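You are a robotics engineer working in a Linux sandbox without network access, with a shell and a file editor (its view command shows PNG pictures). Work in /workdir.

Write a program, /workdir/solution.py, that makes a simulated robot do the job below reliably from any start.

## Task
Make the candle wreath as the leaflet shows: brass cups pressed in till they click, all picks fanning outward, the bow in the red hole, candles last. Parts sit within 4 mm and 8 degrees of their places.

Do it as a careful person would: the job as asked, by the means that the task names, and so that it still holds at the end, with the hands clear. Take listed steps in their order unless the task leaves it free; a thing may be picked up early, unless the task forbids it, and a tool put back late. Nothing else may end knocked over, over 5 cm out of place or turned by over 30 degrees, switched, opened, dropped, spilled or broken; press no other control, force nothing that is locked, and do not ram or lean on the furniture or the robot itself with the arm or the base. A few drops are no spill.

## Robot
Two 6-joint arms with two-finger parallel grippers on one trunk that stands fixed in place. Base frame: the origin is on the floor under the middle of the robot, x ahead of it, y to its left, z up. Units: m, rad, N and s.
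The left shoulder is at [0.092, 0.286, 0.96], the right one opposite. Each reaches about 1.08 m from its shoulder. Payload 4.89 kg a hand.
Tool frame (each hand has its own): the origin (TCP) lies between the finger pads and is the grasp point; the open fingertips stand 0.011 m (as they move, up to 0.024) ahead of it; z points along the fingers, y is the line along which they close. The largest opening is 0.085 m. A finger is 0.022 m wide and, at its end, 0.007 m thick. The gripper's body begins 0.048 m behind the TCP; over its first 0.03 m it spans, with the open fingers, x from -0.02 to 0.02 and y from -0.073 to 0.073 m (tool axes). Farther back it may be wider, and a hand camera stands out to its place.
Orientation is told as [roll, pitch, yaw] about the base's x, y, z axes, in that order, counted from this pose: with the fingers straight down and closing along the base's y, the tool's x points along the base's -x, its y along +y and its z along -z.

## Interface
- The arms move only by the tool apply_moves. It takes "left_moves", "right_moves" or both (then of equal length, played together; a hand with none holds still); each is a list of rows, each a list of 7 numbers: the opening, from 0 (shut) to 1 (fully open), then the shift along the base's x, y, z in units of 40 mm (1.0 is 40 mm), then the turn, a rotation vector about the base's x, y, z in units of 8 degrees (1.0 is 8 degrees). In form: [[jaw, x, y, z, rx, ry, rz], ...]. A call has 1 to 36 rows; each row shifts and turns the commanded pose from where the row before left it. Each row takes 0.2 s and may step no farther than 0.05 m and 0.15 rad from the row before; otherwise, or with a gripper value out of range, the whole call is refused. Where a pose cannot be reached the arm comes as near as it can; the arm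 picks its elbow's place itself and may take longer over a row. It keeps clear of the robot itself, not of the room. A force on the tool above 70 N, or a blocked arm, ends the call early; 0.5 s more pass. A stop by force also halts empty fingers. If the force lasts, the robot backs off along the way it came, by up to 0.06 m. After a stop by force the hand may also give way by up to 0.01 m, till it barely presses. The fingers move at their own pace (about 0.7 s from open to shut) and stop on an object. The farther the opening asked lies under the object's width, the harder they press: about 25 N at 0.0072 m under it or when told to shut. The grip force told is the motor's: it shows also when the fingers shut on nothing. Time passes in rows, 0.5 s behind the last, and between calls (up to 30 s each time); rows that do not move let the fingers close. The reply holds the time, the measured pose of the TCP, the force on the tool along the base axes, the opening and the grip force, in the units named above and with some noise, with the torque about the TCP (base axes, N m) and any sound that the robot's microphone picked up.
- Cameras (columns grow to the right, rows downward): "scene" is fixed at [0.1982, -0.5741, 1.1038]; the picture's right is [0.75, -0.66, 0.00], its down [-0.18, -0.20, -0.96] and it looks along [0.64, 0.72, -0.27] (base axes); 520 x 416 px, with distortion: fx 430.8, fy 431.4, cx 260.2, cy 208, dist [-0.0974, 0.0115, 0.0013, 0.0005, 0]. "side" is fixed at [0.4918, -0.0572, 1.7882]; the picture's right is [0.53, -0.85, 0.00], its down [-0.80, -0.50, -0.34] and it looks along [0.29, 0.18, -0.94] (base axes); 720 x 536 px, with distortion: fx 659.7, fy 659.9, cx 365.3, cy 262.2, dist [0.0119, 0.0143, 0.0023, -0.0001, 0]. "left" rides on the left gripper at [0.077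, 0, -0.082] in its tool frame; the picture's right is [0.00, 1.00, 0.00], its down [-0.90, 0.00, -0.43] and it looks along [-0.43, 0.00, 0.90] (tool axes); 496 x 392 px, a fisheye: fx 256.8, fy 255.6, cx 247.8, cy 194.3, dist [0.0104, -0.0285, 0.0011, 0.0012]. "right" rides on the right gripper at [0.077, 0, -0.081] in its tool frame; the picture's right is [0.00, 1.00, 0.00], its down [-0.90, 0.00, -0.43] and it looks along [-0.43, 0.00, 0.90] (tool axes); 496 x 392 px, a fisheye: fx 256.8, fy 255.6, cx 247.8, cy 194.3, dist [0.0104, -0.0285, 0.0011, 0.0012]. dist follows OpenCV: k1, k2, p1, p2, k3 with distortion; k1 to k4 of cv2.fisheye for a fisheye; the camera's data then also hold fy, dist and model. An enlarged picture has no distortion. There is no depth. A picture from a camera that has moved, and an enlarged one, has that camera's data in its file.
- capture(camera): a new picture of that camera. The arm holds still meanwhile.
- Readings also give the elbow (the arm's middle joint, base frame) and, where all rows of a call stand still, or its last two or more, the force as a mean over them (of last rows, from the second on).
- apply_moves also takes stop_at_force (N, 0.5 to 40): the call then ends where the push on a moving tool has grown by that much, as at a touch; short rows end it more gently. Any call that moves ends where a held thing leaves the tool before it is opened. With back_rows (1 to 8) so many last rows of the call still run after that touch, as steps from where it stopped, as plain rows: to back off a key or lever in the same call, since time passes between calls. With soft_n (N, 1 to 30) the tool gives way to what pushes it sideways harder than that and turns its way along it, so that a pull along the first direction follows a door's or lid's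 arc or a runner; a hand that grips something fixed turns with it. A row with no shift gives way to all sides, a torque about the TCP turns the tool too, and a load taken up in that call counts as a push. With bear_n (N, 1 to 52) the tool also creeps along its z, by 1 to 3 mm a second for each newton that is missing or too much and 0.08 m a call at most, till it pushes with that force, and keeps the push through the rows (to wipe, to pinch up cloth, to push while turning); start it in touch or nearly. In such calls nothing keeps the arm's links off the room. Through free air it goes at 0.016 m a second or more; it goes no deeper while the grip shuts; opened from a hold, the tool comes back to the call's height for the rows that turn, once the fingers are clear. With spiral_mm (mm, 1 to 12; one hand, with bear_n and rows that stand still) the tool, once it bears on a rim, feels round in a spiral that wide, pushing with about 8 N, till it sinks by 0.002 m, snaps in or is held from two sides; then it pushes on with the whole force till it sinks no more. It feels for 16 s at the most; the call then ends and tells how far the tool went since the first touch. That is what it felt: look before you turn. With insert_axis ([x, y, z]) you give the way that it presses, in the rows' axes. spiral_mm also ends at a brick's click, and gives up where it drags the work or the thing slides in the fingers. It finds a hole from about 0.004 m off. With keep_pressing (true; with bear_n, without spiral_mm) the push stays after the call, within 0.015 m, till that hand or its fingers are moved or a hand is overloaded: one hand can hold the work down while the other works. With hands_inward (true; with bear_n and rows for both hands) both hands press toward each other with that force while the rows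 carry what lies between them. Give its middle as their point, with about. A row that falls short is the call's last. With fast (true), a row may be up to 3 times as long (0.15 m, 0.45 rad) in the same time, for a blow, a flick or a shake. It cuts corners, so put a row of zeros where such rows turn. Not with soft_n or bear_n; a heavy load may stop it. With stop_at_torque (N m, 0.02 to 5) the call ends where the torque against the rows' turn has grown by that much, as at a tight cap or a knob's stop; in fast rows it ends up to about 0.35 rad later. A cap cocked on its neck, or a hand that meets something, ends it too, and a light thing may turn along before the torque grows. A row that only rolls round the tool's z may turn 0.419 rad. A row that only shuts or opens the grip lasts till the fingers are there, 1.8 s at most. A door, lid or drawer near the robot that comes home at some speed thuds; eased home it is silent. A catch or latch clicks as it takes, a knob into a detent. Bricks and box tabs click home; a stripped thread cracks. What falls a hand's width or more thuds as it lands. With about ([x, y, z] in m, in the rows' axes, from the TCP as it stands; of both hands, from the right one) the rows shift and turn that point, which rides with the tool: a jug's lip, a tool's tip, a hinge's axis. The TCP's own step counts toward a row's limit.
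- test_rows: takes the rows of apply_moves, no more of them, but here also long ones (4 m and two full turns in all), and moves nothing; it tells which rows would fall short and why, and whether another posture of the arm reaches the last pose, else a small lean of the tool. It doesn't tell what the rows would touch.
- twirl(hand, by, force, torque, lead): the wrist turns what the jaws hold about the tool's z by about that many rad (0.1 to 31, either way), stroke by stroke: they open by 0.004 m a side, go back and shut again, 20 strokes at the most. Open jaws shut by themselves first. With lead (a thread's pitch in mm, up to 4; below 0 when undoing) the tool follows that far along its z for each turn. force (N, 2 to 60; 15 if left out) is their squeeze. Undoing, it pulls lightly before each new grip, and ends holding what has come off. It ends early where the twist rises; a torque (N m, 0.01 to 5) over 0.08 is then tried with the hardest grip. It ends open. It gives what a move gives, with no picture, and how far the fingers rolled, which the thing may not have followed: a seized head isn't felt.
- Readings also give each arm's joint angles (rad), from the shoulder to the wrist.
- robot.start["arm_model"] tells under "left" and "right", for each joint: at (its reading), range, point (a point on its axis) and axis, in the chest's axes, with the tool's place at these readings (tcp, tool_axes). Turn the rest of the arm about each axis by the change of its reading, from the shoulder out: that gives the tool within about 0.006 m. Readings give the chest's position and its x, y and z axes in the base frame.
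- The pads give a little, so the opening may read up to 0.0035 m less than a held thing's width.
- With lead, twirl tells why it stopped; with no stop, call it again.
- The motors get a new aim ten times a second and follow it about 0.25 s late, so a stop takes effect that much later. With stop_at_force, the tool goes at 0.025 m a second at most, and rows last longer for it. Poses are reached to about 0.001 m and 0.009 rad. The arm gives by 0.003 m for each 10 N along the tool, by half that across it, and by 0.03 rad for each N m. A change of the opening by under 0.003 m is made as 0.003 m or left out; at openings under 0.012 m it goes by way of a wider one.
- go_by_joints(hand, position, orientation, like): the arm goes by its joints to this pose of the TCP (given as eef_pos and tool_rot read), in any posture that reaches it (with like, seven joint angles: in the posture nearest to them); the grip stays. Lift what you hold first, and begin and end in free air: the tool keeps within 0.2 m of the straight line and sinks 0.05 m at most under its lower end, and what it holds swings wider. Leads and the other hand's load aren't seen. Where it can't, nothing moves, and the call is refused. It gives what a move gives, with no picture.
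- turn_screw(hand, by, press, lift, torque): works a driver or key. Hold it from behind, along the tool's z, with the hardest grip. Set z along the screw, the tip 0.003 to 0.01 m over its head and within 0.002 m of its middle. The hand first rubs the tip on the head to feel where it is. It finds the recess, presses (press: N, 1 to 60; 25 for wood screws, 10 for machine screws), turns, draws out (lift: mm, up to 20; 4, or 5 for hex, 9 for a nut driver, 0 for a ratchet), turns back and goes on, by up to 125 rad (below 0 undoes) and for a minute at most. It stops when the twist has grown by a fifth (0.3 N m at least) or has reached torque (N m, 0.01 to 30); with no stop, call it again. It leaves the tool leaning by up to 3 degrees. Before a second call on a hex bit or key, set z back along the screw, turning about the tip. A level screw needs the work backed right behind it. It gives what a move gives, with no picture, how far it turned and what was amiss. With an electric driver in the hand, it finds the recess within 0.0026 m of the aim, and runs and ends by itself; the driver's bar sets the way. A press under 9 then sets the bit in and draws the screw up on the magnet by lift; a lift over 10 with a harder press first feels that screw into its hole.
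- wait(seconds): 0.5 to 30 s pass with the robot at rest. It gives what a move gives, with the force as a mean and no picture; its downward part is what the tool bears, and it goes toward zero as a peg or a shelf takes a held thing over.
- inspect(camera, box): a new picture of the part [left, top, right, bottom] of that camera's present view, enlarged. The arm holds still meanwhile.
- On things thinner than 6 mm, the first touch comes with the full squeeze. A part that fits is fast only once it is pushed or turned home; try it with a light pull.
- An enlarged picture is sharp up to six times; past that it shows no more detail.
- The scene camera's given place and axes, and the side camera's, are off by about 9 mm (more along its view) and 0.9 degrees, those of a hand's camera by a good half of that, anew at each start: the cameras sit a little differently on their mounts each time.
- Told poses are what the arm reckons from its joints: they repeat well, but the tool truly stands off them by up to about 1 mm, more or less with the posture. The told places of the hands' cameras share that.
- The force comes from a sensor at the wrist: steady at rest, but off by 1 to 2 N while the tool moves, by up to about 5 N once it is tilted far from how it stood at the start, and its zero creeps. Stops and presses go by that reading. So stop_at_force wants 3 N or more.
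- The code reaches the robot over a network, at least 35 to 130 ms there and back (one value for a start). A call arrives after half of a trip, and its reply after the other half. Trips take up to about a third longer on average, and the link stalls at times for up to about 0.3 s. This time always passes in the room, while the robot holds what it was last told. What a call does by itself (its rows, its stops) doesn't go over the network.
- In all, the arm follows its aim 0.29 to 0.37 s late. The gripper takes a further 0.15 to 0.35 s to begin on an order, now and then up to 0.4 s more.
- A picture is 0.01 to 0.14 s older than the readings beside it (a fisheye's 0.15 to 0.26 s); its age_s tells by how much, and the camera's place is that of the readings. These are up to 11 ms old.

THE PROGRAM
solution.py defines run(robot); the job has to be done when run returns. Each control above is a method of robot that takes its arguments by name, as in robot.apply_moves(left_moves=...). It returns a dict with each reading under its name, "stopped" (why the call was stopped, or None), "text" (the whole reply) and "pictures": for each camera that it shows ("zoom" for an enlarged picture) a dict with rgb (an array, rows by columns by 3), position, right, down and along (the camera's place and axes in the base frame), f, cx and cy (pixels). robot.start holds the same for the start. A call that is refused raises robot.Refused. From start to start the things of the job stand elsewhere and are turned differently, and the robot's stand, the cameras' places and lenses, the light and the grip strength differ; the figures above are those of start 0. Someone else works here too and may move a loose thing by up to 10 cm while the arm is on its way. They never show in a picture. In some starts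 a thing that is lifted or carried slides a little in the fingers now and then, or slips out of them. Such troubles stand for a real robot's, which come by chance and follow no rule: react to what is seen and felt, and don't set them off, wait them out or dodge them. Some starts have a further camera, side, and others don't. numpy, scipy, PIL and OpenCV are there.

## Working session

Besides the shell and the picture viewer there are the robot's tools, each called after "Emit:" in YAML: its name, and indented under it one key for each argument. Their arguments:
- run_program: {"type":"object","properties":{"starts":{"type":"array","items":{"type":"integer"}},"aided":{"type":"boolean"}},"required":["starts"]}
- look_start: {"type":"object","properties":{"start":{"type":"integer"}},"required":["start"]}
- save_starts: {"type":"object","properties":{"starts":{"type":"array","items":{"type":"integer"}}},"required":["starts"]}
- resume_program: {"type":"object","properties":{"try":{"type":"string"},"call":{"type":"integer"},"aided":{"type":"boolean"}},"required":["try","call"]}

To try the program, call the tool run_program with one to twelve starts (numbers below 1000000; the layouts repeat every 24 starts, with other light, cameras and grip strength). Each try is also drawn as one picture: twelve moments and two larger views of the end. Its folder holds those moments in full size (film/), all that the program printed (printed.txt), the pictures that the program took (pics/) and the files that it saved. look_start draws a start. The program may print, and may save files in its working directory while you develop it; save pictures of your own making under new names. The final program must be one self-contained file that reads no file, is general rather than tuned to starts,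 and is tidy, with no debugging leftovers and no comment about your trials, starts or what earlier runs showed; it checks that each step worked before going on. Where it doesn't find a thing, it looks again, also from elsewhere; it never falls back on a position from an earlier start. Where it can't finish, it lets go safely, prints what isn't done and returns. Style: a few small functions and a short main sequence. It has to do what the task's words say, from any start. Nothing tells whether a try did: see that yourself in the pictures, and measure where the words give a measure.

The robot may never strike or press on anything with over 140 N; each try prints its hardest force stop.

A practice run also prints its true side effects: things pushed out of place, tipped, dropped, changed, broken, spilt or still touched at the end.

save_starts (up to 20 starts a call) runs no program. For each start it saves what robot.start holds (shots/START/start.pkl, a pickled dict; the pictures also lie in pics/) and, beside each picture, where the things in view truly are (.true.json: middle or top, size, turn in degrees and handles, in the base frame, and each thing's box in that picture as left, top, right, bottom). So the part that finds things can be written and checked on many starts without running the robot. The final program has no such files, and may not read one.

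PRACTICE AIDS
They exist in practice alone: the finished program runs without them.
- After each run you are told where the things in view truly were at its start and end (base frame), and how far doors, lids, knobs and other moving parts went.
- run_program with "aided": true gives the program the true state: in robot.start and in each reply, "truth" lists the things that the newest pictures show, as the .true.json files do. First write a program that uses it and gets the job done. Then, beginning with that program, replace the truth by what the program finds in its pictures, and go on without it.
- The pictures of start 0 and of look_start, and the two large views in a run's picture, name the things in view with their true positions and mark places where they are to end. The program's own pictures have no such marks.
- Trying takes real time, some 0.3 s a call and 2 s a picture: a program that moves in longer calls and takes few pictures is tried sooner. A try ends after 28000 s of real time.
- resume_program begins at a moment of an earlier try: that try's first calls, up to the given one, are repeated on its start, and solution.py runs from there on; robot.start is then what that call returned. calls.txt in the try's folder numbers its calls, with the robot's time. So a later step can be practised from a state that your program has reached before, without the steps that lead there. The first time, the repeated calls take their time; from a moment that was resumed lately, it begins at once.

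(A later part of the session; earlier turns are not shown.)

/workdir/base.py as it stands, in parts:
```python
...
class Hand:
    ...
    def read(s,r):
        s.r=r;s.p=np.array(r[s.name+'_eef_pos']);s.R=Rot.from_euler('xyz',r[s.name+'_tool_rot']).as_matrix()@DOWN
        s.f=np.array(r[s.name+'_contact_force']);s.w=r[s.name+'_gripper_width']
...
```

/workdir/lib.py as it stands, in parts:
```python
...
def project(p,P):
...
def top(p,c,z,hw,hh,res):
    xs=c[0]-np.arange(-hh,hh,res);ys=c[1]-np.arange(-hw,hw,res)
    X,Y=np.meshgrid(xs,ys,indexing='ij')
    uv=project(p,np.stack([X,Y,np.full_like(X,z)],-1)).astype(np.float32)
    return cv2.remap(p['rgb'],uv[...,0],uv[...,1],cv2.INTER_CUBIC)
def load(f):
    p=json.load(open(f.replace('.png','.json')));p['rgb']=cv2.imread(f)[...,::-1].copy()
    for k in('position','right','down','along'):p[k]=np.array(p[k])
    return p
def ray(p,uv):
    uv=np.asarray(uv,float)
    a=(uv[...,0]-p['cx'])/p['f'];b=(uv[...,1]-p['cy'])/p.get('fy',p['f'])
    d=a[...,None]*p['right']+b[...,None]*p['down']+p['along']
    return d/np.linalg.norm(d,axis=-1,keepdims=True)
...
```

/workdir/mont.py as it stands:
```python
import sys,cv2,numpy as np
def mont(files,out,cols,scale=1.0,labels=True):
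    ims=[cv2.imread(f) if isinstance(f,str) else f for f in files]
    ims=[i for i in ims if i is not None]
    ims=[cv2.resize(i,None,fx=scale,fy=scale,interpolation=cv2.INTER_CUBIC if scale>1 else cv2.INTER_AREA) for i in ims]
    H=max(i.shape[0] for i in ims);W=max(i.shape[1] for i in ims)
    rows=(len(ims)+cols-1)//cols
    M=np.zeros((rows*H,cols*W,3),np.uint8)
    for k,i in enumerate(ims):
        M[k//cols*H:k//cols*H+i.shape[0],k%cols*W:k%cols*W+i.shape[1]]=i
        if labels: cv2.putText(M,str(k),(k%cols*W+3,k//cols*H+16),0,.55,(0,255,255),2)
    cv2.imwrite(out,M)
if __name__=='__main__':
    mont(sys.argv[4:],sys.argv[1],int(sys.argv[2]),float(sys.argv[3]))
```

Emit:
run_program:
  starts: [3]

```text
start 3: the program ran to its end; ended at 63 s after 45 calls; force stops 0; side effects: none; picture: runs/005_start3/film.png
truly, at the start (base frame, m): dinner candle middle [0.925, -0.149, 0.79], turned -90.0 degrees; dinner candle middle [0.925, -0.2, 0.79], turned -90.0 degrees; dinner candle middle [0.925, -0.251, 0.79], turned -90.0 degrees; willow pick middle [0.835, 0.376, 0.769], turned 90.0 degrees; willow pick middle [0.833, -0.325, 0.769], turned -90.0 degrees; willow pick middle [0.671, 0.375, 0.769], turned 90.0 degrees; bud pick middle [0.67, -0.326, 0.769], turned -90.0 degrees; bud pick middle [0.67, -0.205, 0.769], turned -90.0 degrees; bud pick middle [0.752, 0.255, 0.769], turned 90.0 degrees; fern pick middle [0.752, -0.206, 0.769], turned -90.0 degrees; fern pick middle [0.752, -0.325, 0.769], turned -90.0 degrees; fern pick middle [0.67, 0.256, 0.769], turned 90.0 degrees; berry pick middle [0.833, -0.206, 0.769], turned -90.0 degrees; berry pick middle [0.753, 0.376, 0.769], turned 90.0 degrees; berry pick middle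 [0.835, 0.256, 0.769], turned 90.0 degrees; bow pick middle [0.925, -0.336, 0.777], turned -90.0 degrees
truly, at the end (base frame, m): dinner candle middle [0.925, -0.149, 0.79], turned -90.0 degrees; dinner candle middle [0.925, -0.2, 0.79], turned -90.0 degrees; dinner candle middle [0.925, -0.251, 0.79], turned -90.0 degrees; willow pick middle [0.835, 0.376, 0.769], turned 90.0 degrees; willow pick middle [0.833, -0.325, 0.769], turned -90.0 degrees; willow pick middle [0.671, 0.375, 0.769], turned 90.0 degrees; bud pick middle [0.67, -0.326, 0.769], turned -90.0 degrees; bud pick middle [0.67, -0.205, 0.769], turned -90.0 degrees; bud pick middle [0.752, 0.255, 0.769], turned 90.0 degrees; fern pick middle [0.752, -0.206, 0.769], turned -90.0 degrees; fern pick middle [0.752, -0.325, 0.769], turned -90.0 degrees; fern pick middle [0.67, 0.256, 0.769], turned 90.0 degrees; berry pick middle [0.833, -0.206, 0.769], turned -90.0 degrees; berry pick middle [0.753, 0.376, 0.769], turned 90.0 degrees; berry pick middle [0.835, 0.256, 0.769], turned 90.0 degrees; bow pick middle [0.925, -0.336, 0.777], turned -90.0 degrees
"right joints allow a turn about the tool's z of: [3.84, -2.269]"]
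shot part (496, 496, 3) {'position': array([ 0.8138, -0.3988,  0.9668]), 'right': array([-0.6445,  0.7647, -0.0026]), 'down': array([0.536 , 0.4541, 0.7117]), 'along': array([ 0.5454,  0.4573, -0.7025]), 'f': 716.4, 'cx': 247.3, 'cy': 333.1, 'age_s': 0.211} ['stopped', 'text', '2.79 times; it has an f, cx and cy of its own', 'pictures'] real 0.8
right t 57.1 p [ 0.8492 -0.1958  0.911 ] err [ 0.3 -0.8  0.4] rot [ 0.23 -0.29 -0.12] F [-0.2  0.4 -1.5] w 0.0852 0.0 stop None [] real 1.5
   TEXT ["right joints allow a turn about the tool's z of: [2.793, -3.142]"]
shot part (496, 496, 3) {'position': array([ 0.7395, -0.1962,  0.9326]), 'right': array([0.002 , 1.    , 0.0042]), 'down': array([ 0.4883, -0.0047,  0.8727]), 'along': array([ 8.727e-01,  3.000e-04, -4.883e-01]), 'f': 714.8, 'cx': 247.1, 'cy': 339.2, 'age_s': 0.211} ['stopped', 'text', '2.78 times; it has an f, cx and cy of its own', 'pictures'] real 0.7
right t 59.3 p [ 0.8908 -0.2235  0.9264] err [ 0.2  0.3 -0.1] rot [ 0.02  0.4  -0.02] F [-0.7  0.5 -0.6] w 0.0852 0.0 stop None [] real 1.4
   TEXT ["right joints allow a turn about the tool's z of: [3.665, -2.269]"]
shot part (496, 496, 3) {'position': array([ 0.8143, -0.2885,  0.9769]), 'right': array([-0.643 ,  0.7659,  0.0054]), 'down': array([0.5419, 0.45  , 0.7099]), 'along': array([ 0.5412,  0.4594, -0.7043]), 'f': 715.9, 'cx': 250.4, 'cy': 333.0, 'age_s': 0.21} ['stopped', 'text', '2.79 times; it has an f, cx and cy of its own', 'pictures'] real 0.9
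right t 62.4 p [ 0.8907 -0.2235  0.9264] err [-0.1  0.   0. ] rot [0. 0. 0.] F [-0.6  0.6 -0.8] w 0.0 33.0 stop None [] real 1.9
   TEXT ["right joints allow a turn about the tool's z of: [3.665, -2.269]"]
shot shut (392, 496, 3) {'position': array([ 0.8142, -0.2885,  0.9768]), 'right': array([-0.6427,  0.7662,  0.0052]), 'down': array([0.5419, 0.4497, 0.71  ]), 'along': array([ 0.5417,  0.4591, -0.7042]), 'f': 256.8, 'cx': 247.8, 'cy': 194.3, 'fy': 255.6, 'dist': array([ 0.0104, -0.0285,  0.0011,  0.0012]), 'model': 'fisheye', 'age_s': 0.221} ['stopped', 'text', 'taken', 'pictures'] real 0.9
shot shut (496, 496, 3) {'position': array([ 0.8142, -0.2885,  0.9768]), 'right': array([-0.6427,  0.7662,  0.0052]), 'down': array([0.5419, 0.4497, 0.71  ]), 'along': array([ 0.5416,  0.4591, -0.7042]), 'f': 692.7, 'cx': 240.5, 'cy': 28.4, 'age_s': 0.224} ['stopped', 'text', '2.70 times; it has an f, cx and cy of its own', 'pictures'] real 0.6
```

```bash
cd /workdir; d=$(ls -d runs/* | tail -1); ls $d; cut -c1-420 $d/printed.txt
```

```text
calls.txt
film
film.png
log.pkl
pics
printed.txt
solution.py
right t 1.7 p [ 0.5498 -0.3498  1.0503] err [-0.2  0.2  0.3] rot [0. 0. 0.] F [-0.1  0.   0.1] w 0.0852 0.0 stop None [] real 1.0
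   TEXT ["right joints allow a turn about the tool's z of: [3.142, -2.793]"]
left t 4.5 p [0.7882 0.0248 0.9318] err [ 0.3 -0.2 -0. ] rot [0. 0. 0.] F [0.1 0.  0.3] w 0.0852 0.1 stop None [] real 1.7
   TEXT ["left joints allow a turn about the tool's z of: [3.316, -2.618]"]
shot ring (392, 496, 3) {'position': array([0.71  , 0.0255, 1.0134]), 'right': array([-3.e-04,  1.e+00,  8.e-04]), 'down': array([ 9.028e-01, -1.000e-04,  4.300e-01]), 'along': array([ 4.300e-01,  9.000e-04, -9.028e-01]), 'f': 256.8, 'cx': 247.8, 'cy': 194.3, 'fy': 255.6, 'dist': array([ 0.0104, -0.0285,  0.0011,  0.0012]), 'model': 'fisheye', 'age_s': 0.19} ['stopped', 'text', 'taken', 'pictures'] real 1.0
shot ring (496, 496, 3) {'position': array([0.7099, 0.0256, 1.0134]), 'right': array([-4.e-04,  1.e+00,  7.e-04]), 'down': array([9.027e-01, 1.000e-04, 4.302e-01]), 'along': array([ 4.302e-01,  8.000e-04, -9.027e-01]), 'f': 317.3, 'cx': 250.7, 'cy': 300.0, 'age_s': 0.184} ['stopped', 'text', '1.24 times; it has an f, cx and cy of its own', 'pictures'] real 0.8
left t 7.5 p [0.7961 0.0371 0.9314] err [ 0.2  0.7 -0.4] rot [-0.08  0.22 -0.02] F [ 0.3  0.3 -0.3] w 0.0852 0.1 stop None [] real 2.5
   TEXT ["left joints allow a turn about the tool's z of: [2.094, -3.84]"]
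shot ring (392, 496, 3) {'position': array([0.769 , 0.1101, 1.013 ]), 'right': array([ 0.9391,  0.3434, -0.0034]), 'down': array([ 0.3114, -0.8474,  0.43  ]), 'along': array([ 0.1449, -0.405 , -0.9028]), 'f': 256.8, 'cx': 247.8, 'cy': 194.3, 'fy': 255.6, 'dist': array([ 0.0104, -0.0285,  0.0011,  0.0012]), 'model': 'fisheye', 'age_s': 0.184} ['stopped', 'text', 'taken', 'pictures'] real 1.1
shot ring (496, 496, 3) {'position': array([0.769 , 0.1101, 1.0129]), 'right': array([ 0.9391,  0.3436, -0.0033]), 'down': array([ 0.3115, -0.8473,  0.4301]), 'along': array([ 0.1449, -0.405 , -0.9028]), 'f': 318.2, 'cx': 250.8, 'cy': 298.2, 'age_s': 0.188} ['stopped', 'text', '1.24 times; it has an f, cx and cy of its own', 'pictures'] real 0.8
left t 12.1 p [0.7941 0.0137 0.932 ] err [ 0.1 -0.8  0.2] rot [ 0.06  0.1  -0.18] F [ 0.   0.1 -0.1] w 0.0852 0.1 stop None [] real 4.3
   TEXT ["left joints allow a turn about the tool's z of: [4.363, -1.571]"]
shot ring (392, 496, 3) {'position': array([ 0.7548, -0.0522,  1.0136]), 'right': array([-0.8648,  0.5022,  0.0026]), 'down': array([0.4543, 0.78  , 0.4303]), 'along': array([ 0.214 ,  0.3733, -0.9027]), 'f': 256.8, 'cx': 247.8, 'cy': 194.3, 'fy': 255.6, 'dist': array([ 0.0104, -0.0285,  0.0011,  0.0012]), 'model': 'fisheye', 'age_s': 0.18} ['stopped', 'text', 'taken', 'pictures'] real 1.1
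shot ring (496, 496, 3) {'position': array([ 0.7548, -0.0522,  1.0136]), 'right': array([-0.8646,  0.5024,  0.0026]), 'down': array([0.4545, 0.7799, 0.4303]), 'along': array([ 0.2141,  0.3732, -0.9027]), 'f': 318.2, 'cx': 250.8, 'cy': 298.2, 'age_s': 0.184} ['stopped', 'text', '1.24 times; it has an f, cx and cy of its own', 'pictures'] real 0.8
left t 15.5 p [0.7208 0.0536 0.9109] err [-0.7  0.   0.3] rot [ 0.2  -0.05  0.33] F [ 0.9 -0.2  0.8] w 0.0852 0.0 stop None [] real 2.2
   TEXT ["left joints allow a turn about the tool's z of: [2.967, -2.967]"]
shot ring (392, 496, 3) {'position': array([0.6218, 0.0891, 0.9521]), 'right': array([0.3363, 0.9417, 0.0025]), 'down': array([ 0.5991, -0.216 ,  0.771 ]), 'along': array([ 0.7266, -0.2579, -0.6369]), 'f': 256.8, 'cx': 247.8, 'cy': 194.3, 'fy': 255.6, 'dist': array([ 0.0104, -0.0285,  0.0011,  0.0012]), 'model': 'fisheye', 'age_s': 0.185} ['stopped', 'text', 'taken', 'pictures'] real 1.1
shot ring (496, 496, 3) {'position': array([0.6218, 0.0891, 0.9521]), 'right': array([0.3361, 0.9418, 0.0025]), 'down': array([ 0.5993, -0.2159,  0.7709]), 'along': array([ 0.7265, -0.2578, -0.637 ]), 'f': 318.0, 'cx': 253.0, 'cy': 298.3, 'age_s': 0.211} ['stopped', 'text', '1.24 times; it has an f, cx and cy of its own', 'pictures'] real 0.8
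left t 17.7 p [0.7842 0.2251 0.8835] err [ 0.2  0.1 -0.3] rot [-0.1  -0.02 -0.17] F [ 0.7 -0.1  0.3] w 0.0852 0.1 stop None [] real 2.2
   TEXT ["left joints allow a turn about the tool's z of: [3.142, -2.967]"]
shot part (496, 496, 3) {'position': array([0.6761, 0.226 , 0.9156]), 'right': array([ 1.7e-03,  1.0e+00, -1.0e-04]), 'down': array([ 0.5659, -0.0009,  0.8245]), 'along': array([ 0.8245, -0.0014, -0.5659]), 'f': 863.7, 'cx': 252.7, 'cy': 344.0, 'age_s': 0.188} ['stopped', 'text', '3.36 times; it has an f, cx and cy of its own', 'pictures'] real 0.8
left t 21.1 p [0.8349 0.2174 0.8954] err [-1.4 -0.  -0. ] rot [0.11 0.02 0.02] F [ 0.2 -0.1  0.2] w 0.0852 0.1 stop None [] real 2.1
   TEXT ["left joints allow a turn about the tool's z of: [1.745, -4.363]"]
shot part (496, 496, 3) {'position': array([0.8209, 0.2939, 0.9769]), 'right': array([ 9.848e-01,  1.735e-01, -6.000e-04]), 'down': array([ 0.157 , -0.8896,  0.429 ]), 'along': array([ 0.074 , -0.4226, -0.9034]), 'f': 862.9, 'cx': 248.9, 'cy': 343.7, 'age_s': 0.199} ['stopped', 'text', '3.36 times; it has an f, cx and cy of its own', 'pictures'] real 1.0
left t 24.4 p [0.7009 0.2246 0.8834] err [-0.1 -0.4 -0.4] rot [-0.25  0.03 -0.14] F [0.9 0.6 0.3] w 0.0852 0.0 stop None [] real 3.0
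   TEXT ["left joints allow a turn about the tool's z of: [3.142, -2.967]"]
shot part (496, 496, 3) {'position': array([0.5931, 0.2256, 0.9157]), 'right': array([ 0.0015,  1.    , -0.0037]), 'down': array([0.5664, 0.0022, 0.8242]), 'along': array([ 0.8242, -0.0033, -0.5664]), 'f': 862.9, 'cx': 248.9, 'cy': 343.7, 'age_s': 0.21} ['stopped', 'text', '3.36 times; it has an f, cx and cy of its own', 'pictures'] real 0.8
left t 27.7 p [0.7542 0.2175 0.8954] err [ 0.9  0.1 -0. ] rot [-0.23 -0.04  0.19] F [-0.6  0.1 -0.1] w 0.0852 0.0 stop None [] real 2.4
   TEXT ["left joints allow a turn about the tool's z of: [1.745, -4.363]"]
shot part (496, 496, 3) {'position': array([0.7396, 0.2942, 0.9768]), 'right': array([9.841e-01, 1.775e-01, 3.000e-04]), 'down': array([ 0.1599, -0.8871,  0.4332]), 'along': array([ 0.0772, -0.4262, -0.9014]), 'f': 869.1, 'cx': 258.3, 'cy': 348.2, 'age_s': 0.201} ['stopped', 'text', '3.38 times; it has an f, cx and cy of its own', 'pictures'] real 1.1
left t 31.1 p [0.6187 0.225  0.8831] err [-0.3  0.  -0.7] rot [ 0.45  0.09 -0.03] F [0.8 0.1 0.4] w 0.0852 0.0 stop None [] real 2.7
   TEXT ["left joints allow a turn about the tool's z of: [3.142, -2.793]"]
shot part (496, 496, 3) {'position': array([0.5104, 0.2257, 0.9155]), 'right': array([4.0e-04, 1.0e+00, 7.5e-03]), 'down': array([ 0.5686, -0.0064,  0.8227]), 'along': array([ 0.8227,  0.0039, -0.5685]), 'f': 870.7, 'cx': 258.3, 'cy': 340.9, 'age_s': 0.202} ['stopped', 'text', '3.39 times; it has an f, cx and cy of its own', 'pictures'] real 0.8
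left t 34.4 p [0.6708 0.2182 0.8954] err [-0.5  0.8 -0. ] rot [ 0.08  0.19 -0.1 ] F [ 0.1 -0.5  0.3] w 0.0852 0.2 stop None [] real 2.4
   TEXT ["left joints allow a turn about the tool's z of: [1.745, -4.189]"]
shot part (496, 496, 3) {'position': array([0.6571, 0.2942, 0.9771]), 'right': array([ 0.9849,  0.1733, -0.0037]), 'down': array([ 0.1583, -0.89  ,  0.4277]), 'along': array([ 0.0708, -0.4218, -0.9039]), 'f': 870.7, 'cx': 250.7, 'cy': 340.7, 'age_s': 0.192} ['stopped', 'text', '3.39 times; it has an f, cx and cy of its own', 'pictures'] real 1.0
left t 37.7 p [0.6193 0.345  0.8831] err [ 0.3 -0.  -0.7] rot [-0.15 -0.08  0.09] F [0.8 0.5 0.3] w 0.0852 0.0 stop None [] real 1.8
   TEXT ["left joints allow a turn about the tool's z of: [2.793, -3.142]"]
shot part (496, 496, 3) {'position': array([0.5109, 0.3456, 0.9151]), 'right': array([-0.0025,  1.    , -0.0018]), 'down': array([0.5648, 0.0029, 0.8252]), 'along': array([ 0.8252,  0.0011, -0.5648]), 'f': 863.7, 'cx': 252.7, 'cy': 344.0, 'age_s': 0.193} ['stopped', 'text', '3.36 times; it has an f, cx and cy of its own', 'pictures'] real 0.9
left t 41.0 p [0.6705 0.338  0.8948] err [-0.8  0.6 -0.6] rot [-0.13  0.09 -0.21] F [-0.7 -0.4 -0.4] w 0.0852 0.2 stop None [] real 2.5
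   TEXT ["left joints allow a turn about the tool's z of: [1.571, -4.538]"]
shot part (496, 496, 3) {'position': array([0.6567, 0.4146, 0.9764]), 'right': array([ 0.9853,  0.1709, -0.0017]), 'down': array([ 0.155 , -0.8891,  0.4306]), 'along': array([ 0.0721, -0.4246, -0.9025]), 'f': 870.0, 'cx': 251.0, 'cy': 344.4, 'age_s': 0.194} ['stopped', 'text', '3.39 times; it has an f, cx and cy of its own', 'pictures'] real 1.1
left t 44.4 p [0.8749 0.3244 0.8734] err [ 0.9 -0.6 -0.4] rot [-0.2   0.38 -0.11] F [0.3 0.3 0.5] w 0.0852 0.0 stop None [] real 2.7
   TEXT ["left joints allow a turn about the tool's z of: [2.967, -2.967]"]
shot part (496, 496, 3) {'position': array([0.7669, 0.3252, 0.9065]), 'right': array([ 9.0e-04,  1.0e+00, -2.3e-03]), 'down': array([0.5725, 0.0013, 0.82  ]), 'along': array([ 0.82  , -0.002 , -0.5725]), 'f': 862.9, 'cx': 248.9, 'cy': 343.7, 'age_s': 0.205} ['stopped', 'text', '3.36 times; it has an f, cx and cy of its own', 'pictures'] real 0.7
left t 46.7 p [0.9308 0.3201 0.8855] err [-0.1  0.   0.1] rot [ 0.04 -0.4   0.12] F [-0.6 -0.3 -0.3] w 0.0852 0.1 stop None [] real 1.5
   TEXT ["left joints allow a turn about the tool's z of: [2.269, -3.665]"]
shot part (496, 496, 3) {'position': array([0.8705, 0.37  , 0.9669]), 'right': array([0.6403, 0.7681, 0.0064]), 'down': array([ 0.69  , -0.5789,  0.4344]), 'along': array([ 0.3374, -0.2737, -0.9007]), 'f': 862.9, 'cx': 256.5, 'cy': 347.4, 'age_s': 0.182} ['stopped', 'text', '3.36 times; it has an f, cx and cy of its own', 'pictures'] real 1.0
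left t 50.0 p [0.5509 0.3503 1.0494] err [ 0.9  0.3 -0.6] rot [ 0.29  0.29 -0.12] F [ 0.6  0.  -0.4] w 0.0852 0.0 stop None [] real 2.5
   TEXT ["left joints allow a turn about the tool's z of: [2.793, -3.142]"]
right t 52.9 p [ 0.8487 -0.3046  0.8998] err [-0.2  0.4 -0.8] rot [-0.   -0.01 -0.06] F [-0.2  1.  -1.8] w 0.0852 0.0 stop None [] real 2.1
   TEXT ["right joints allow a turn about the tool's z of: [2.967, -2.967]"]
shot part (496, 496, 3) {'position': array([ 0.7387, -0.3047,  0.922 ]), 'right': array([ 2.5e-03,  1.0e+00, -1.0e-04]), 'down': array([ 0.4923, -0.0011,  0.8704]), 'along': array([ 0.8704, -0.0022, -0.4923]), 'f': 715.9, 'cx': 250.4, 'cy': 333.0, 'age_s': 0.235} ['stopped', 'text', '2.79 times; it has an f, cx and cy of its own', 'pictures'] real 1.0
right t 55.0 p [ 0.8904 -0.3339  0.9165] err [-0.2 -0.1  0. ] rot [-0.24 -0.05  0.14] F [-0.9  1.1 -0.6] w 0.0852 0.0 stop None [] real 1.5
   TEXT ["right joints allow a turn about the tool's z of: [3.84, -2.269]"]
shot part (496, 496, 3) {'position': array([ 0.8138, -0.3988,  0.9668]), 'right': array([-0.6445,  0.7647, -0.0026]), 'down': array([0.536 , 0.4541, 0.7117]), 'along': array([ 0.5454,  0.4573, -0.7025]), 'f': 716.4, 'cx': 247.3, 'cy': 333.1, 'age_s': 0.211} ['stopped', 'text', '2.79 times; it has an f, cx and cy of its own', 'pictures'] real 0.8
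right t 57.1 p [ 0.8492 -0.1958  0.911 ] err [ 0.3 -0.8  0.4] rot [ 0.23 -0.29 -0.12] F [-0.2  0.4 -1.5] w 0.0852 0.0 stop None [] real 1.5
   TEXT ["right joints allow a turn about the tool's z of: [2.793, -3.142]"]
shot part (496, 496, 3) {'position': array([ 0.7395, -0.1962,  0.9326]), 'right': array([0.002 , 1.    , 0.0042]), 'down': array([ 0.4883, -0.0047,  0.8727]), 'along': array([ 8.727e-01,  3.000e-04, -4.883e-01]), 'f': 714.8, 'cx': 247.1, 'cy': 339.2, 'age_s': 0.211} ['stopped', 'text', '2.78 times; it has an f, cx and cy of its own', 'pictures'] real 0.7
right t 59.3 p [ 0.8908 -0.2235  0.9264] err [ 0.2  0.3 -0.1] rot [ 0.02  0.4  -0.02] F [-0.7  0.5 -0.6] w 0.0852 0.0 stop None [] real 1.4
   TEXT ["right joints allow a turn about the tool's z of: [3.665, -2.269]"]
shot part (496, 496, 3) {'position': array([ 0.8143, -0.2885,  0.9769]), 'right': array([-0.643 ,  0.7659,  0.0054]), 'down': array([0.5419, 0.45  , 0.7099]), 'along': array([ 0.5412,  0.4594, -0.7043]), 'f': 715.9, 'cx': 250.4, 'cy': 333.0, 'age_s': 0.21} ['stopped', 'text', '2.79 times; it has an f, cx and cy of its own', 'pictures'] real 0.9
right t 62.4 p [ 0.8907 -0.2235  0.9264] err [-0.1  0.   0. ] rot [0. 0. 0.] F [-0.6  0.6 -0.8] w 0.0 33.0 stop None [] real 1.9
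   TEXT ["right joints allow a turn about the tool's z of: [3.665, -2.269]"]
shot shut (392, 496, 3) {'position': array([ 0.8142, -0.2885,  0.9768]), 'right': array([-0.6427,  0.7662,  0.0052]), 'down': array([0.5419, 0.4497, 0.71  ]), 'along': array([ 0.5417,  0.4591, -0.7042]), 'f': 256.8, 'cx': 247.8, 'cy': 194.3, 'fy': 255.6, 'dist': array([ 0.0104, -0.0285,  0.0011,  0.0012]), 'model': 'fisheye', 'age_s': 0.221} ['stopped', 'text', 'taken', 'pictures'] real 0.9
shot shut (496, 496, 3) {'position': array([ 0.8142, -0.2885,  0.9768]), 'right': array([-0.6427,  0.7662,  0.0052]), 'down': array([0.5419, 0.4497, 0.71  ]), 'along': array([ 0.5416,  0.4591, -0.7042]), 'f': 692.7, 'cx': 240.5, 'cy': 28.4, 'age_s': 0.224} ['stopped', 'text', '2.70 times; it has an f, cx and cy of its own', 'pictures'] real 0.6
```

```bash
cd /workdir; cat > t3.py <<'E'
from lib import *
from mont import mont
L=pickle.load(open('runs/005_start3/log.pkl','rb'))
I=[l['rgb'][...,::-1].copy() for l in L]
mont(I[:8],'v/a.png',4);mont(I[8:],'v/b.png',4)
E
python3 t3.py
```

```text
(no output)
```

View /workdir/v/a.png

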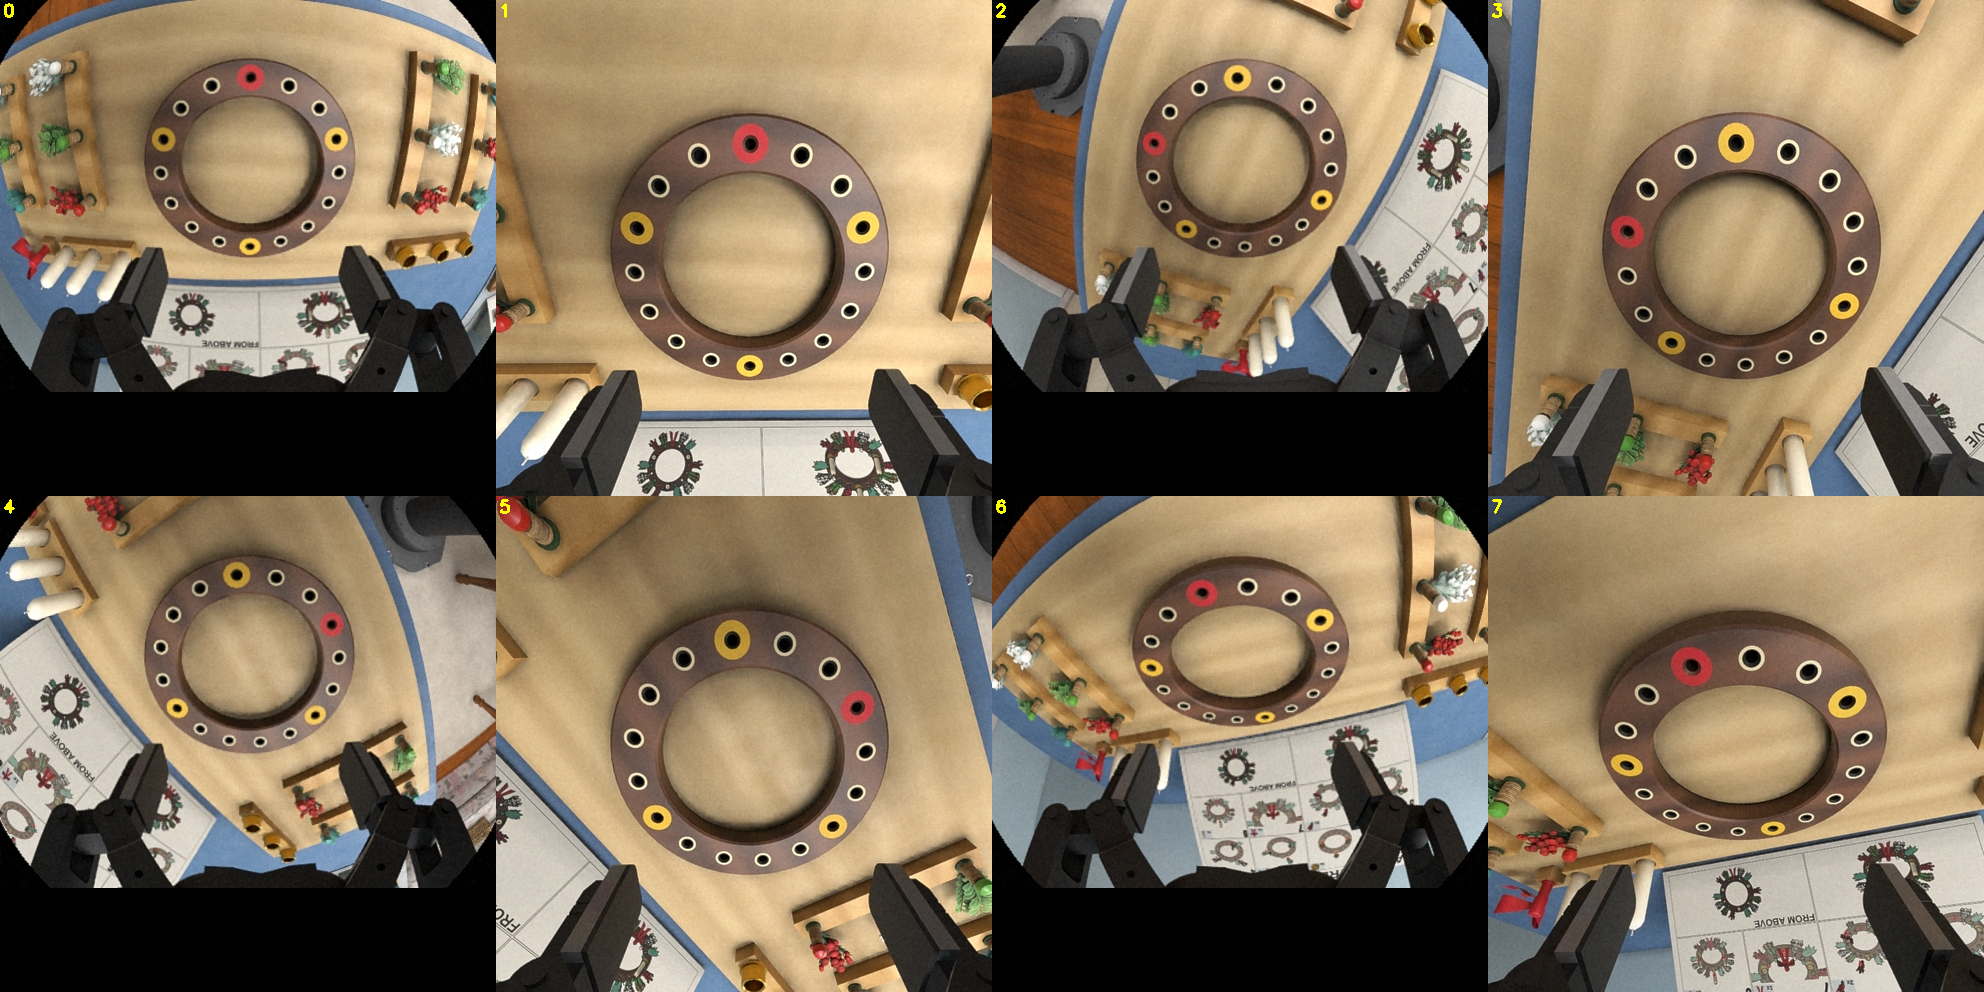

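View /workdir/v/b.png

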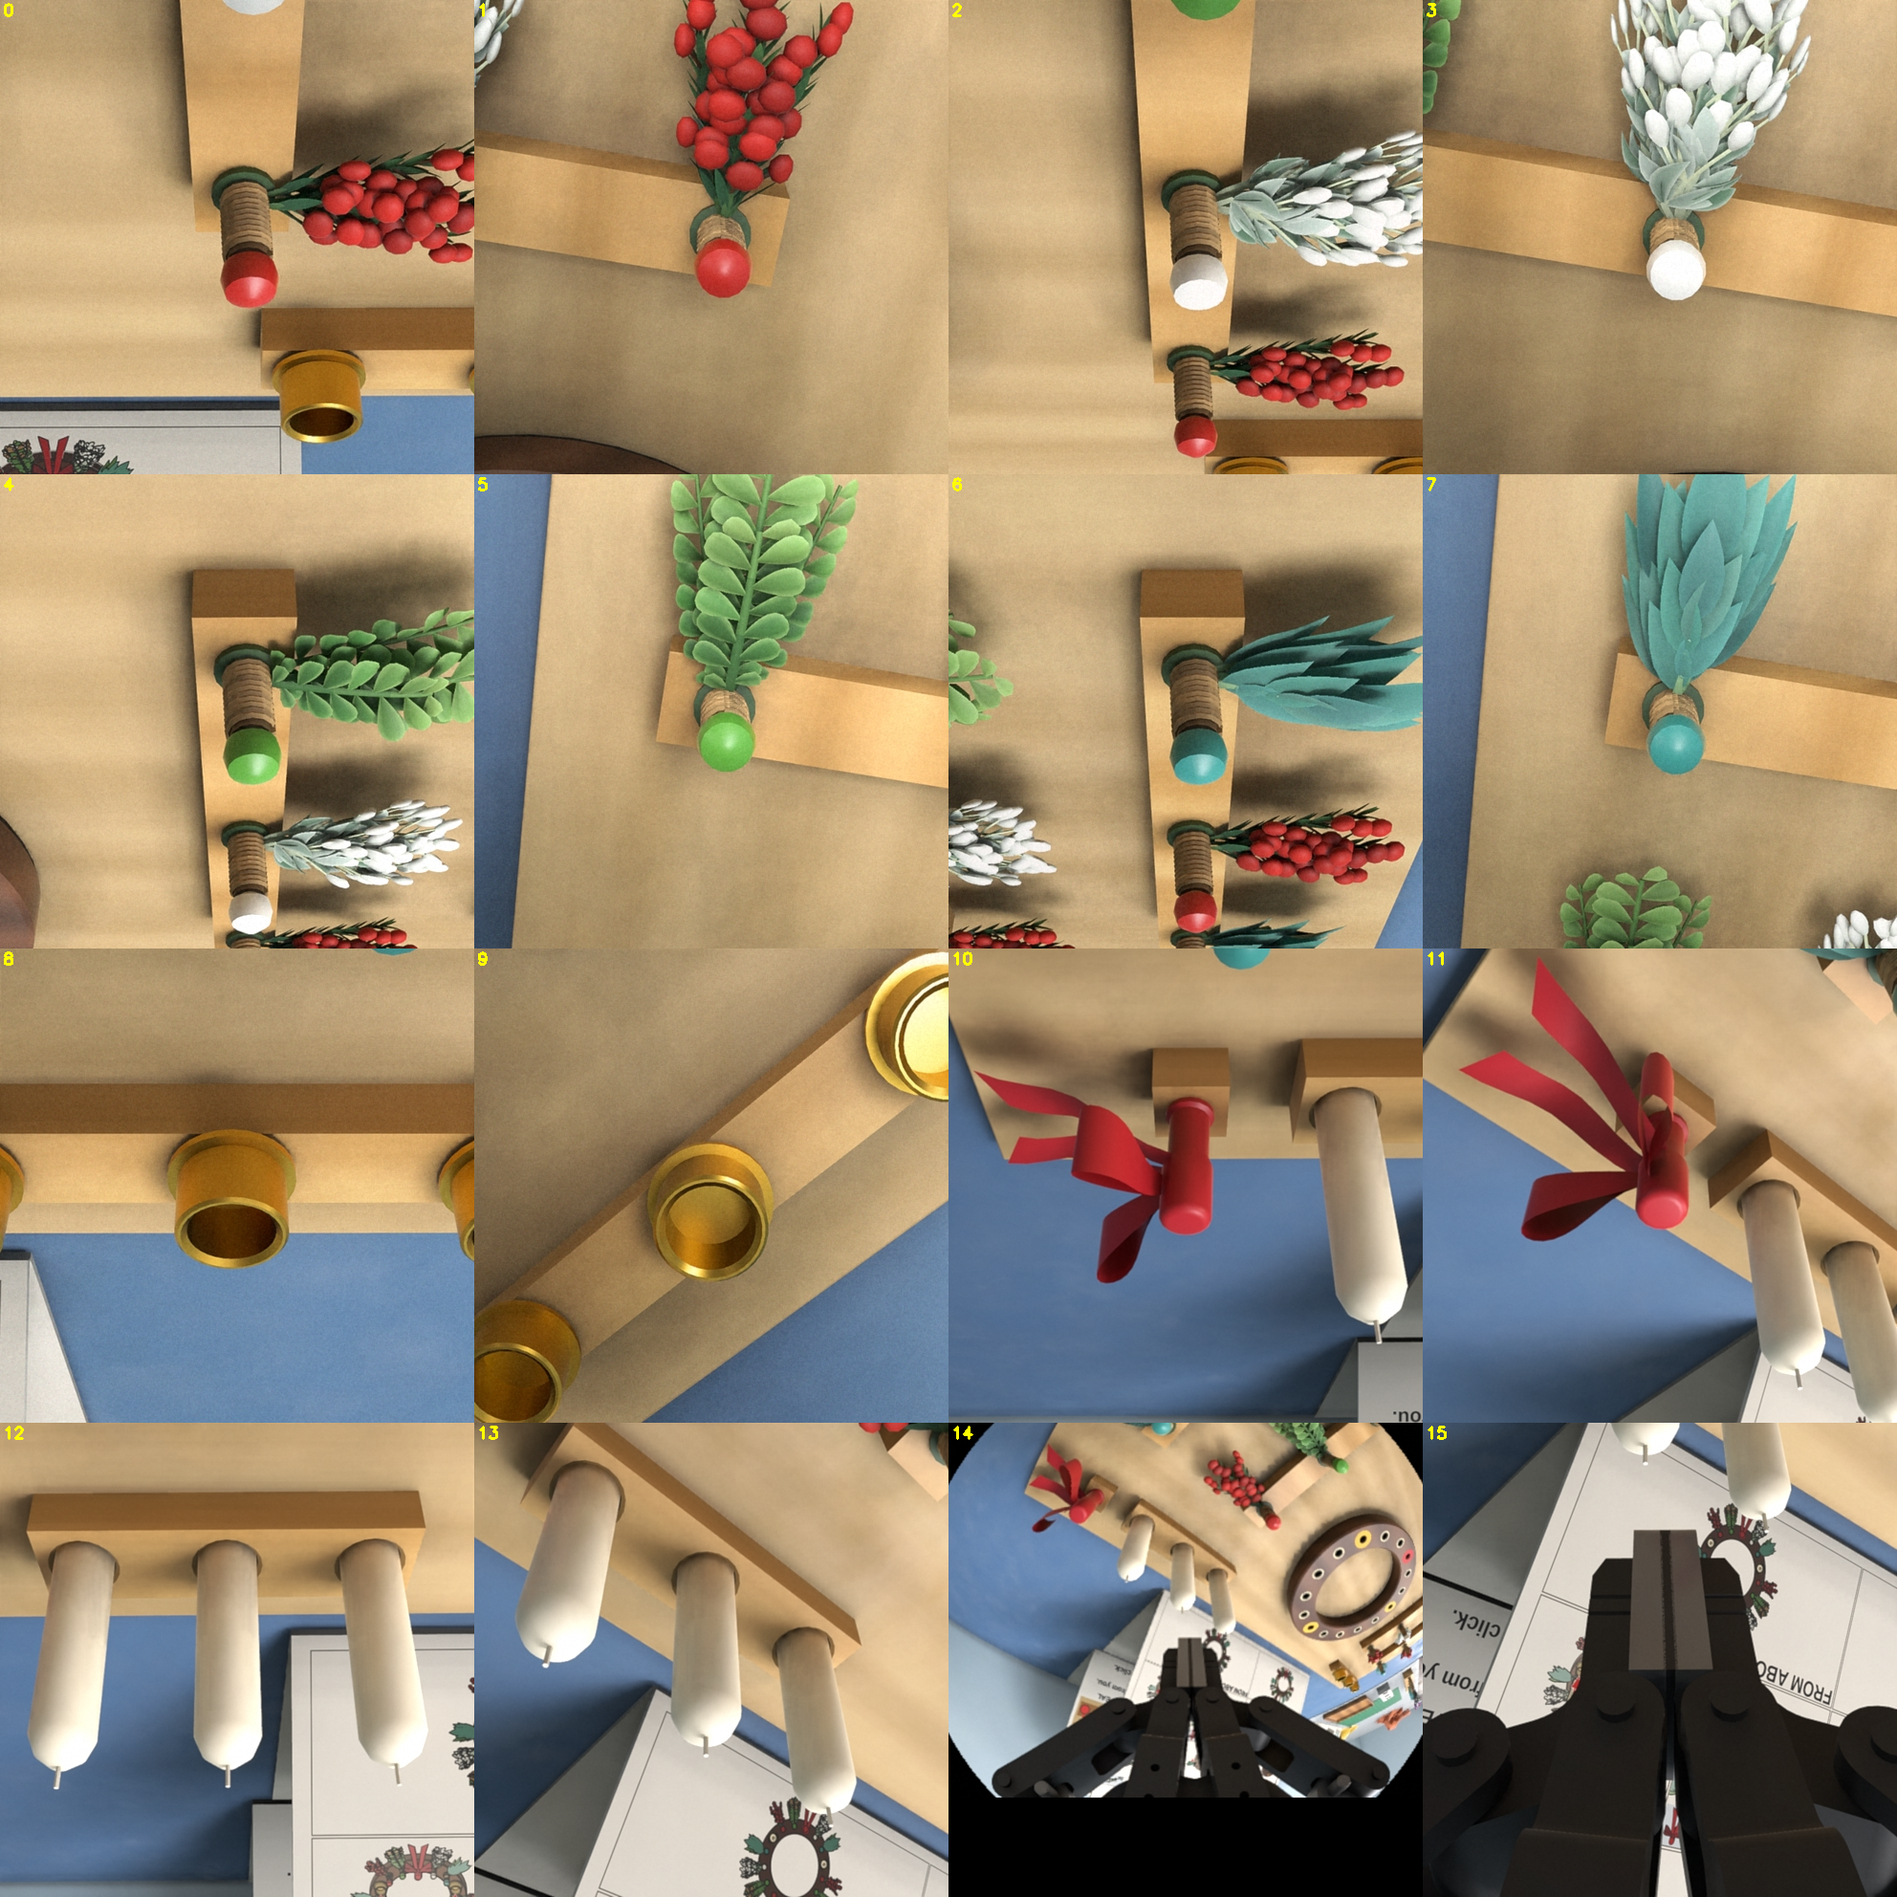

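```bash
cd /workdir; cat > t4.py <<'E'
from lib import *
from mont import mont
from scipy.spatial.transform import Rotation as Rot
from scipy.optimize import least_squares
L=pickle.load(open('runs/005_start3/log.pkl','rb'))
def corr(p,m):
    A=np.stack([p['right'],p['down'],p['along']],1);A2=A@Rot.from_rotvec(m[3:6]).as_matrix()
    return dict(p,position=p['position']+A@m[:3],right=A2[:,0],down=A2[:,1],along=A2[:,2])
def holes(r):
    a=r[3]+np.arange(16)*np.pi/8
    return np.stack([r[0]+r[4]*np.cos(a),r[1]+r[4]*np.sin(a),np.full(16,r[2])],1)
def disc(p,P,rad=.0085,res=.00025):
    # centre of the bright rim / dark hole
    t=top(p,P,P[2],.014,.014,res).astype(np.float32).max(2)
    g=cv2.GaussianBlur(t,(0,0),1);n=len(t);c=np.array([n/2,n/2])
    k=cv2.GaussianBlur(t,(0,0),10)-cv2.GaussianBlur(t,(0,0),22);k=k[20:-20,20:-20];c=np.array(np.unravel_index(k.argmin(),k.shape))+20.
    for _ in range(3):
        a=np.linspace(0,2*np.pi,48,endpoint=False);r=np.arange(10,26,.25)
        pr=cv2.remap(g,(c[1]+np.outer(np.cos(a),r)).astype('f'),(c[0]+np.outer(np.sin(a),r)).astype('f'),cv2.INTER_LINEAR)
        d=np.gradient(pr,axis=1).clip(0)**4;e=(d@r)/d.sum(1)
        s=np.linalg.lstsq(np.stack([np.sin(a),np.cos(a),0*a+1],1),e,rcond=None)[0];c=c+s[:2]
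    return np.array([P[0]+.014-c[0]*res,P[1]+.014-c[1]*res,P[2]]),s[2]*res
if __name__=='__main__':
  for sel in (slice(1,8,2),slice(0,8,2),slice(0,8)):
    x=np.array([.8,.025,.755,np.pi,.095,0,0,0,0,0,0]);V=L[sel]
    for it in range(3):
        obs=[];rr=[]
        for p in V:
            q=corr(p,x[5:]);D=[disc(q,P) for P in holes(x)];obs.append(project(q,[d[0] for d in D]));rr+=[d[1] for d in D]
        f=lambda x:np.concatenate([(project(corr(p,x[5:]),holes(x))-o).ravel() for p,o in zip(V,obs)])
        s=least_squares(f,x,loss='soft_l1',f_scale=.3);x=s.x
    print(x.round(5),np.std(s.fun).round(3),np.median(rr),[np.std(a).round(2) for a in np.split(s.fun,len(V))])
    if sel.start==1:np.save('cal3.npy',x)
E
python3 t4.py
```

```text
/workdir/t4.py:20: RuntimeWarning: invalid value encountered in divide
  d=np.gradient(pr,axis=1).clip(0)**4;e=(d@r)/d.sum(1)
Traceback (most recent call last):
  File "/workdir/t4.py", line 31, in <module>
    s=least_squares(f,x,loss='soft_l1',f_scale=.3);x=s.x
ValueError: Residuals are not finite in the initial point.
```

```bash
cd /workdir; sed -i 's/d=np.gradient(pr,axis=1).clip(0)\*\*4;/d=np.gradient(pr,axis=1).clip(0)**4+1e-9;/; s/k=k\[20:-20,20:-20\]/k=k[20:-20,20:-20]/' t4.py
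python3 - <<'E'
import re
s=open('t4.py').read()
s=s.replace("k=cv2.GaussianBlur(t,(0,0),10)-cv2.GaussianBlur(t,(0,0),22)","k=cv2.GaussianBlur(t,(0,0),8)")
s=s.replace("np.arange(10,26,.25)","np.arange(12,28,.25)")
open('t4.py','w').write(s)
E
python3 t4.py
cat > t5.py <<'E'
from t4 import *
x=np.load('cal3.npy');H=holes(x)
mont([top(corr(L[i],x[5:]),H[k],x[2],.016,.016,.0001)[...,::-1].copy() for i in (1,7) for k in (0,1,3,8,9)],'v/a.png',5)
E
python3 t5.py
```

```text
[ 7.99040e-01  2.57900e-02  7.63800e-01  3.13908e+00  7.61800e-02
 -2.44000e-03 -7.84000e-03  5.31900e-02  1.77000e-03  3.65000e-03
  5.70000e-03] 0.259 0.004418075332033117 [np.float64(0.35), np.float64(0.17), np.float64(0.15), np.float64(0.11)]
[ 7.99030e-01  2.57800e-02  7.64190e-01  3.13531e+00  8.63100e-02
 -2.45000e-03 -5.35000e-03  2.47500e-02 -2.70000e-04  3.52000e-03
  8.85000e-03] 0.209 0.004713026540673369 [np.float64(0.2), np.float64(0.14), np.float64(0.1), np.float64(0.14)]
[ 7.99050e-01  2.58100e-02  7.63770e-01  3.13825e+00  7.53100e-02
 -2.29000e-03 -8.12000e-03  5.56100e-02  1.03000e-03  3.55000e-03
  6.30000e-03] 0.309 0.0042392012442579305 [np.float64(0.15), np.float64(0.34), np.float64(0.14), np.float64(0.17), np.float64(0.11), np.float64(0.15), np.float64(0.12), np.float64(0.1)]
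```

View /workdir/v/a.png

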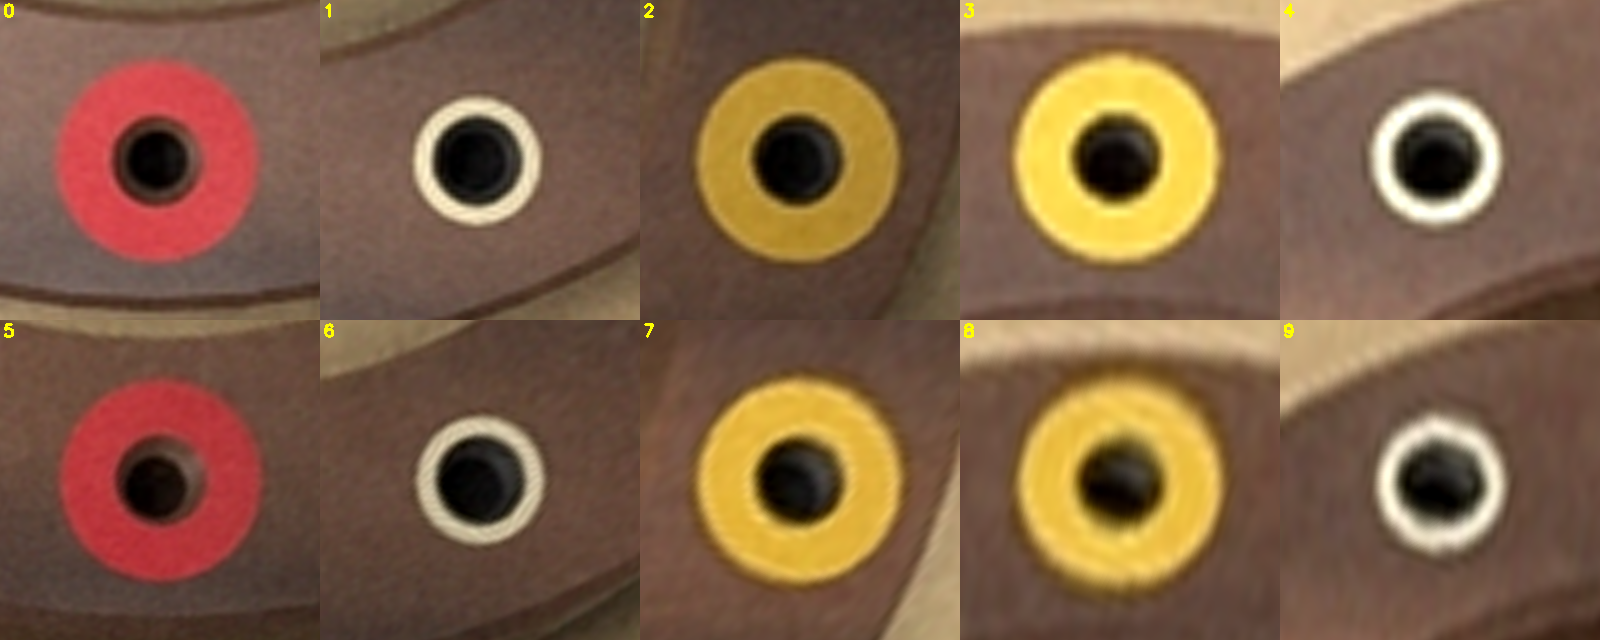

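```bash
cd /workdir; cat > t6.py <<'E'
from t4 import *
x=np.array([.799,.0258,.7638,np.pi,.095,-.002,-.005,0,0,0,0]);V=L[1:8:2]
for it in range(3):
    obs=[]
    for p in V:
        q=corr(p,x[5:]);D=[disc(q,P) for P in holes(x)];obs.append(project(q,[d[0] for d in D]))
    f=lambda x:np.concatenate([(project(corr(p,x[5:]),holes(x))-o).ravel() for p,o in zip(V,obs)]+[[(x[4]-.095)*1e6]])
    s=least_squares(f,x,loss='soft_l1',f_scale=.3);x=s.x
print(x.round(5),np.std(s.fun));np.save('cal3.npy',x)
def plane(p,O,u,v,us,vs,res=.0001):
    a=np.arange(*us,res);b=np.arange(vs[1],vs[0],-res)
    P=np.array(O)+a[None,:,None]*np.array(u)+b[:,None,None]*np.array(v)
    uv=project(p,P).astype('f');im=cv2.remap(p['rgb'],uv[...,0],uv[...,1],cv2.INTER_CUBIC)[...,::-1].copy()
    for t in np.arange(np.ceil(us[0]*100),us[1]*100):
        c=int((t/100-us[0])/res);cv2.line(im,(c,0),(c,len(b)),(255,255,0),1);cv2.putText(im,'%d'%(t*10),(c+2,len(b)-5),0,.4,(0,0,0))
    for t in np.arange(np.ceil(vs[0]*100),vs[1]*100):
        c=int((vs[1]-t/100)/res);cv2.line(im,(0,c),(len(a),c),(255,255,0),1);cv2.putText(im,'%d'%(t*10),(2,c-2),0,.4,(0,0,0))
    return im
def tri(ps,uvs):
    A=np.zeros((3,3));b=np.zeros(3)
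    for p,uv in zip(ps,uvs):
        d=ray(p,uv);M=np.eye(3)-np.outer(d,d);A+=M;b+=M@p['position']
    P=np.linalg.solve(A,b);return P.round(4),[np.round(project(p,P)-u,1) for p,u in zip(ps,uvs)]
if __name__=='__main__':
    C=[corr(p,x[5:]) for p in L];k=1984/1932
    print('bead',tri([C[8],C[9]],[np.array([254,284])*k,np.array([736,273])*k-[496,0]]))
    print('collar',tri([C[8],C[9]],[np.array([247,190])*k,np.array([733,235])*k-[496,0]]))
    print('bead',tri([C[12],C[13]],[np.array([257,770])*k-[0,496],np.array([740,756])*k-[496,496]]))
    print('cup rim',tri([C[16],C[17]],[np.array([236,1254])*k-[0,992],np.array([724,1248])*k-[496,992]]))
    ims=[plane(C[8],[.835,0,0],[0,1,0],[0,0,1],(.205,.275),(.745,.815)),plane(C[12],[.671,0,0],[0,1,0],[0,0,1],(.205,.275),(.745,.815)),plane(C[16],[.925,0,0],[0,1,0],[0,0,1],(.29,.36),(.735,.805)),
      plane(C[18],[.925,0,0],[0,1,0],[0,0,1],(-.38,-.28),(.735,.835),.00015),plane(C[20],[.925,0,0],[0,1,0],[0,0,1],(-.25,-.15),(.745,.855),.00016),plane(C[17],[0,0,.777],[0,1,0],[1,0,0],(.29,.36),(.89,.96))]
    mont(ims,'v/a.png',3,.9)
E
python3 t6.py
```

```text
[ 7.99010e-01  2.57700e-02  7.64700e-01  3.13779e+00  9.50000e-02
 -3.13000e-03 -2.64000e-03  3.40000e-04  2.48000e-03  3.74000e-03
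  6.82000e-03] 0.2798282434557875
bead (array([0.8331, 0.2254, 0.7892]), [array([ 0.4, -0.2]), array([0.1, 0.4])])
collar (array([0.8331, 0.2242, 0.7582]), [array([ 1.1, -0.5]), array([0.3, 1.2])])
bead (array([0.6692, 0.2253, 0.7891]), [array([-1.1,  0.6]), array([-0.2, -1.2])])
cup rim (array([0.9239, 0.3212, 0.7793]), [array([ 1. , -0.4]), array([-0.5,  0.8])])
```

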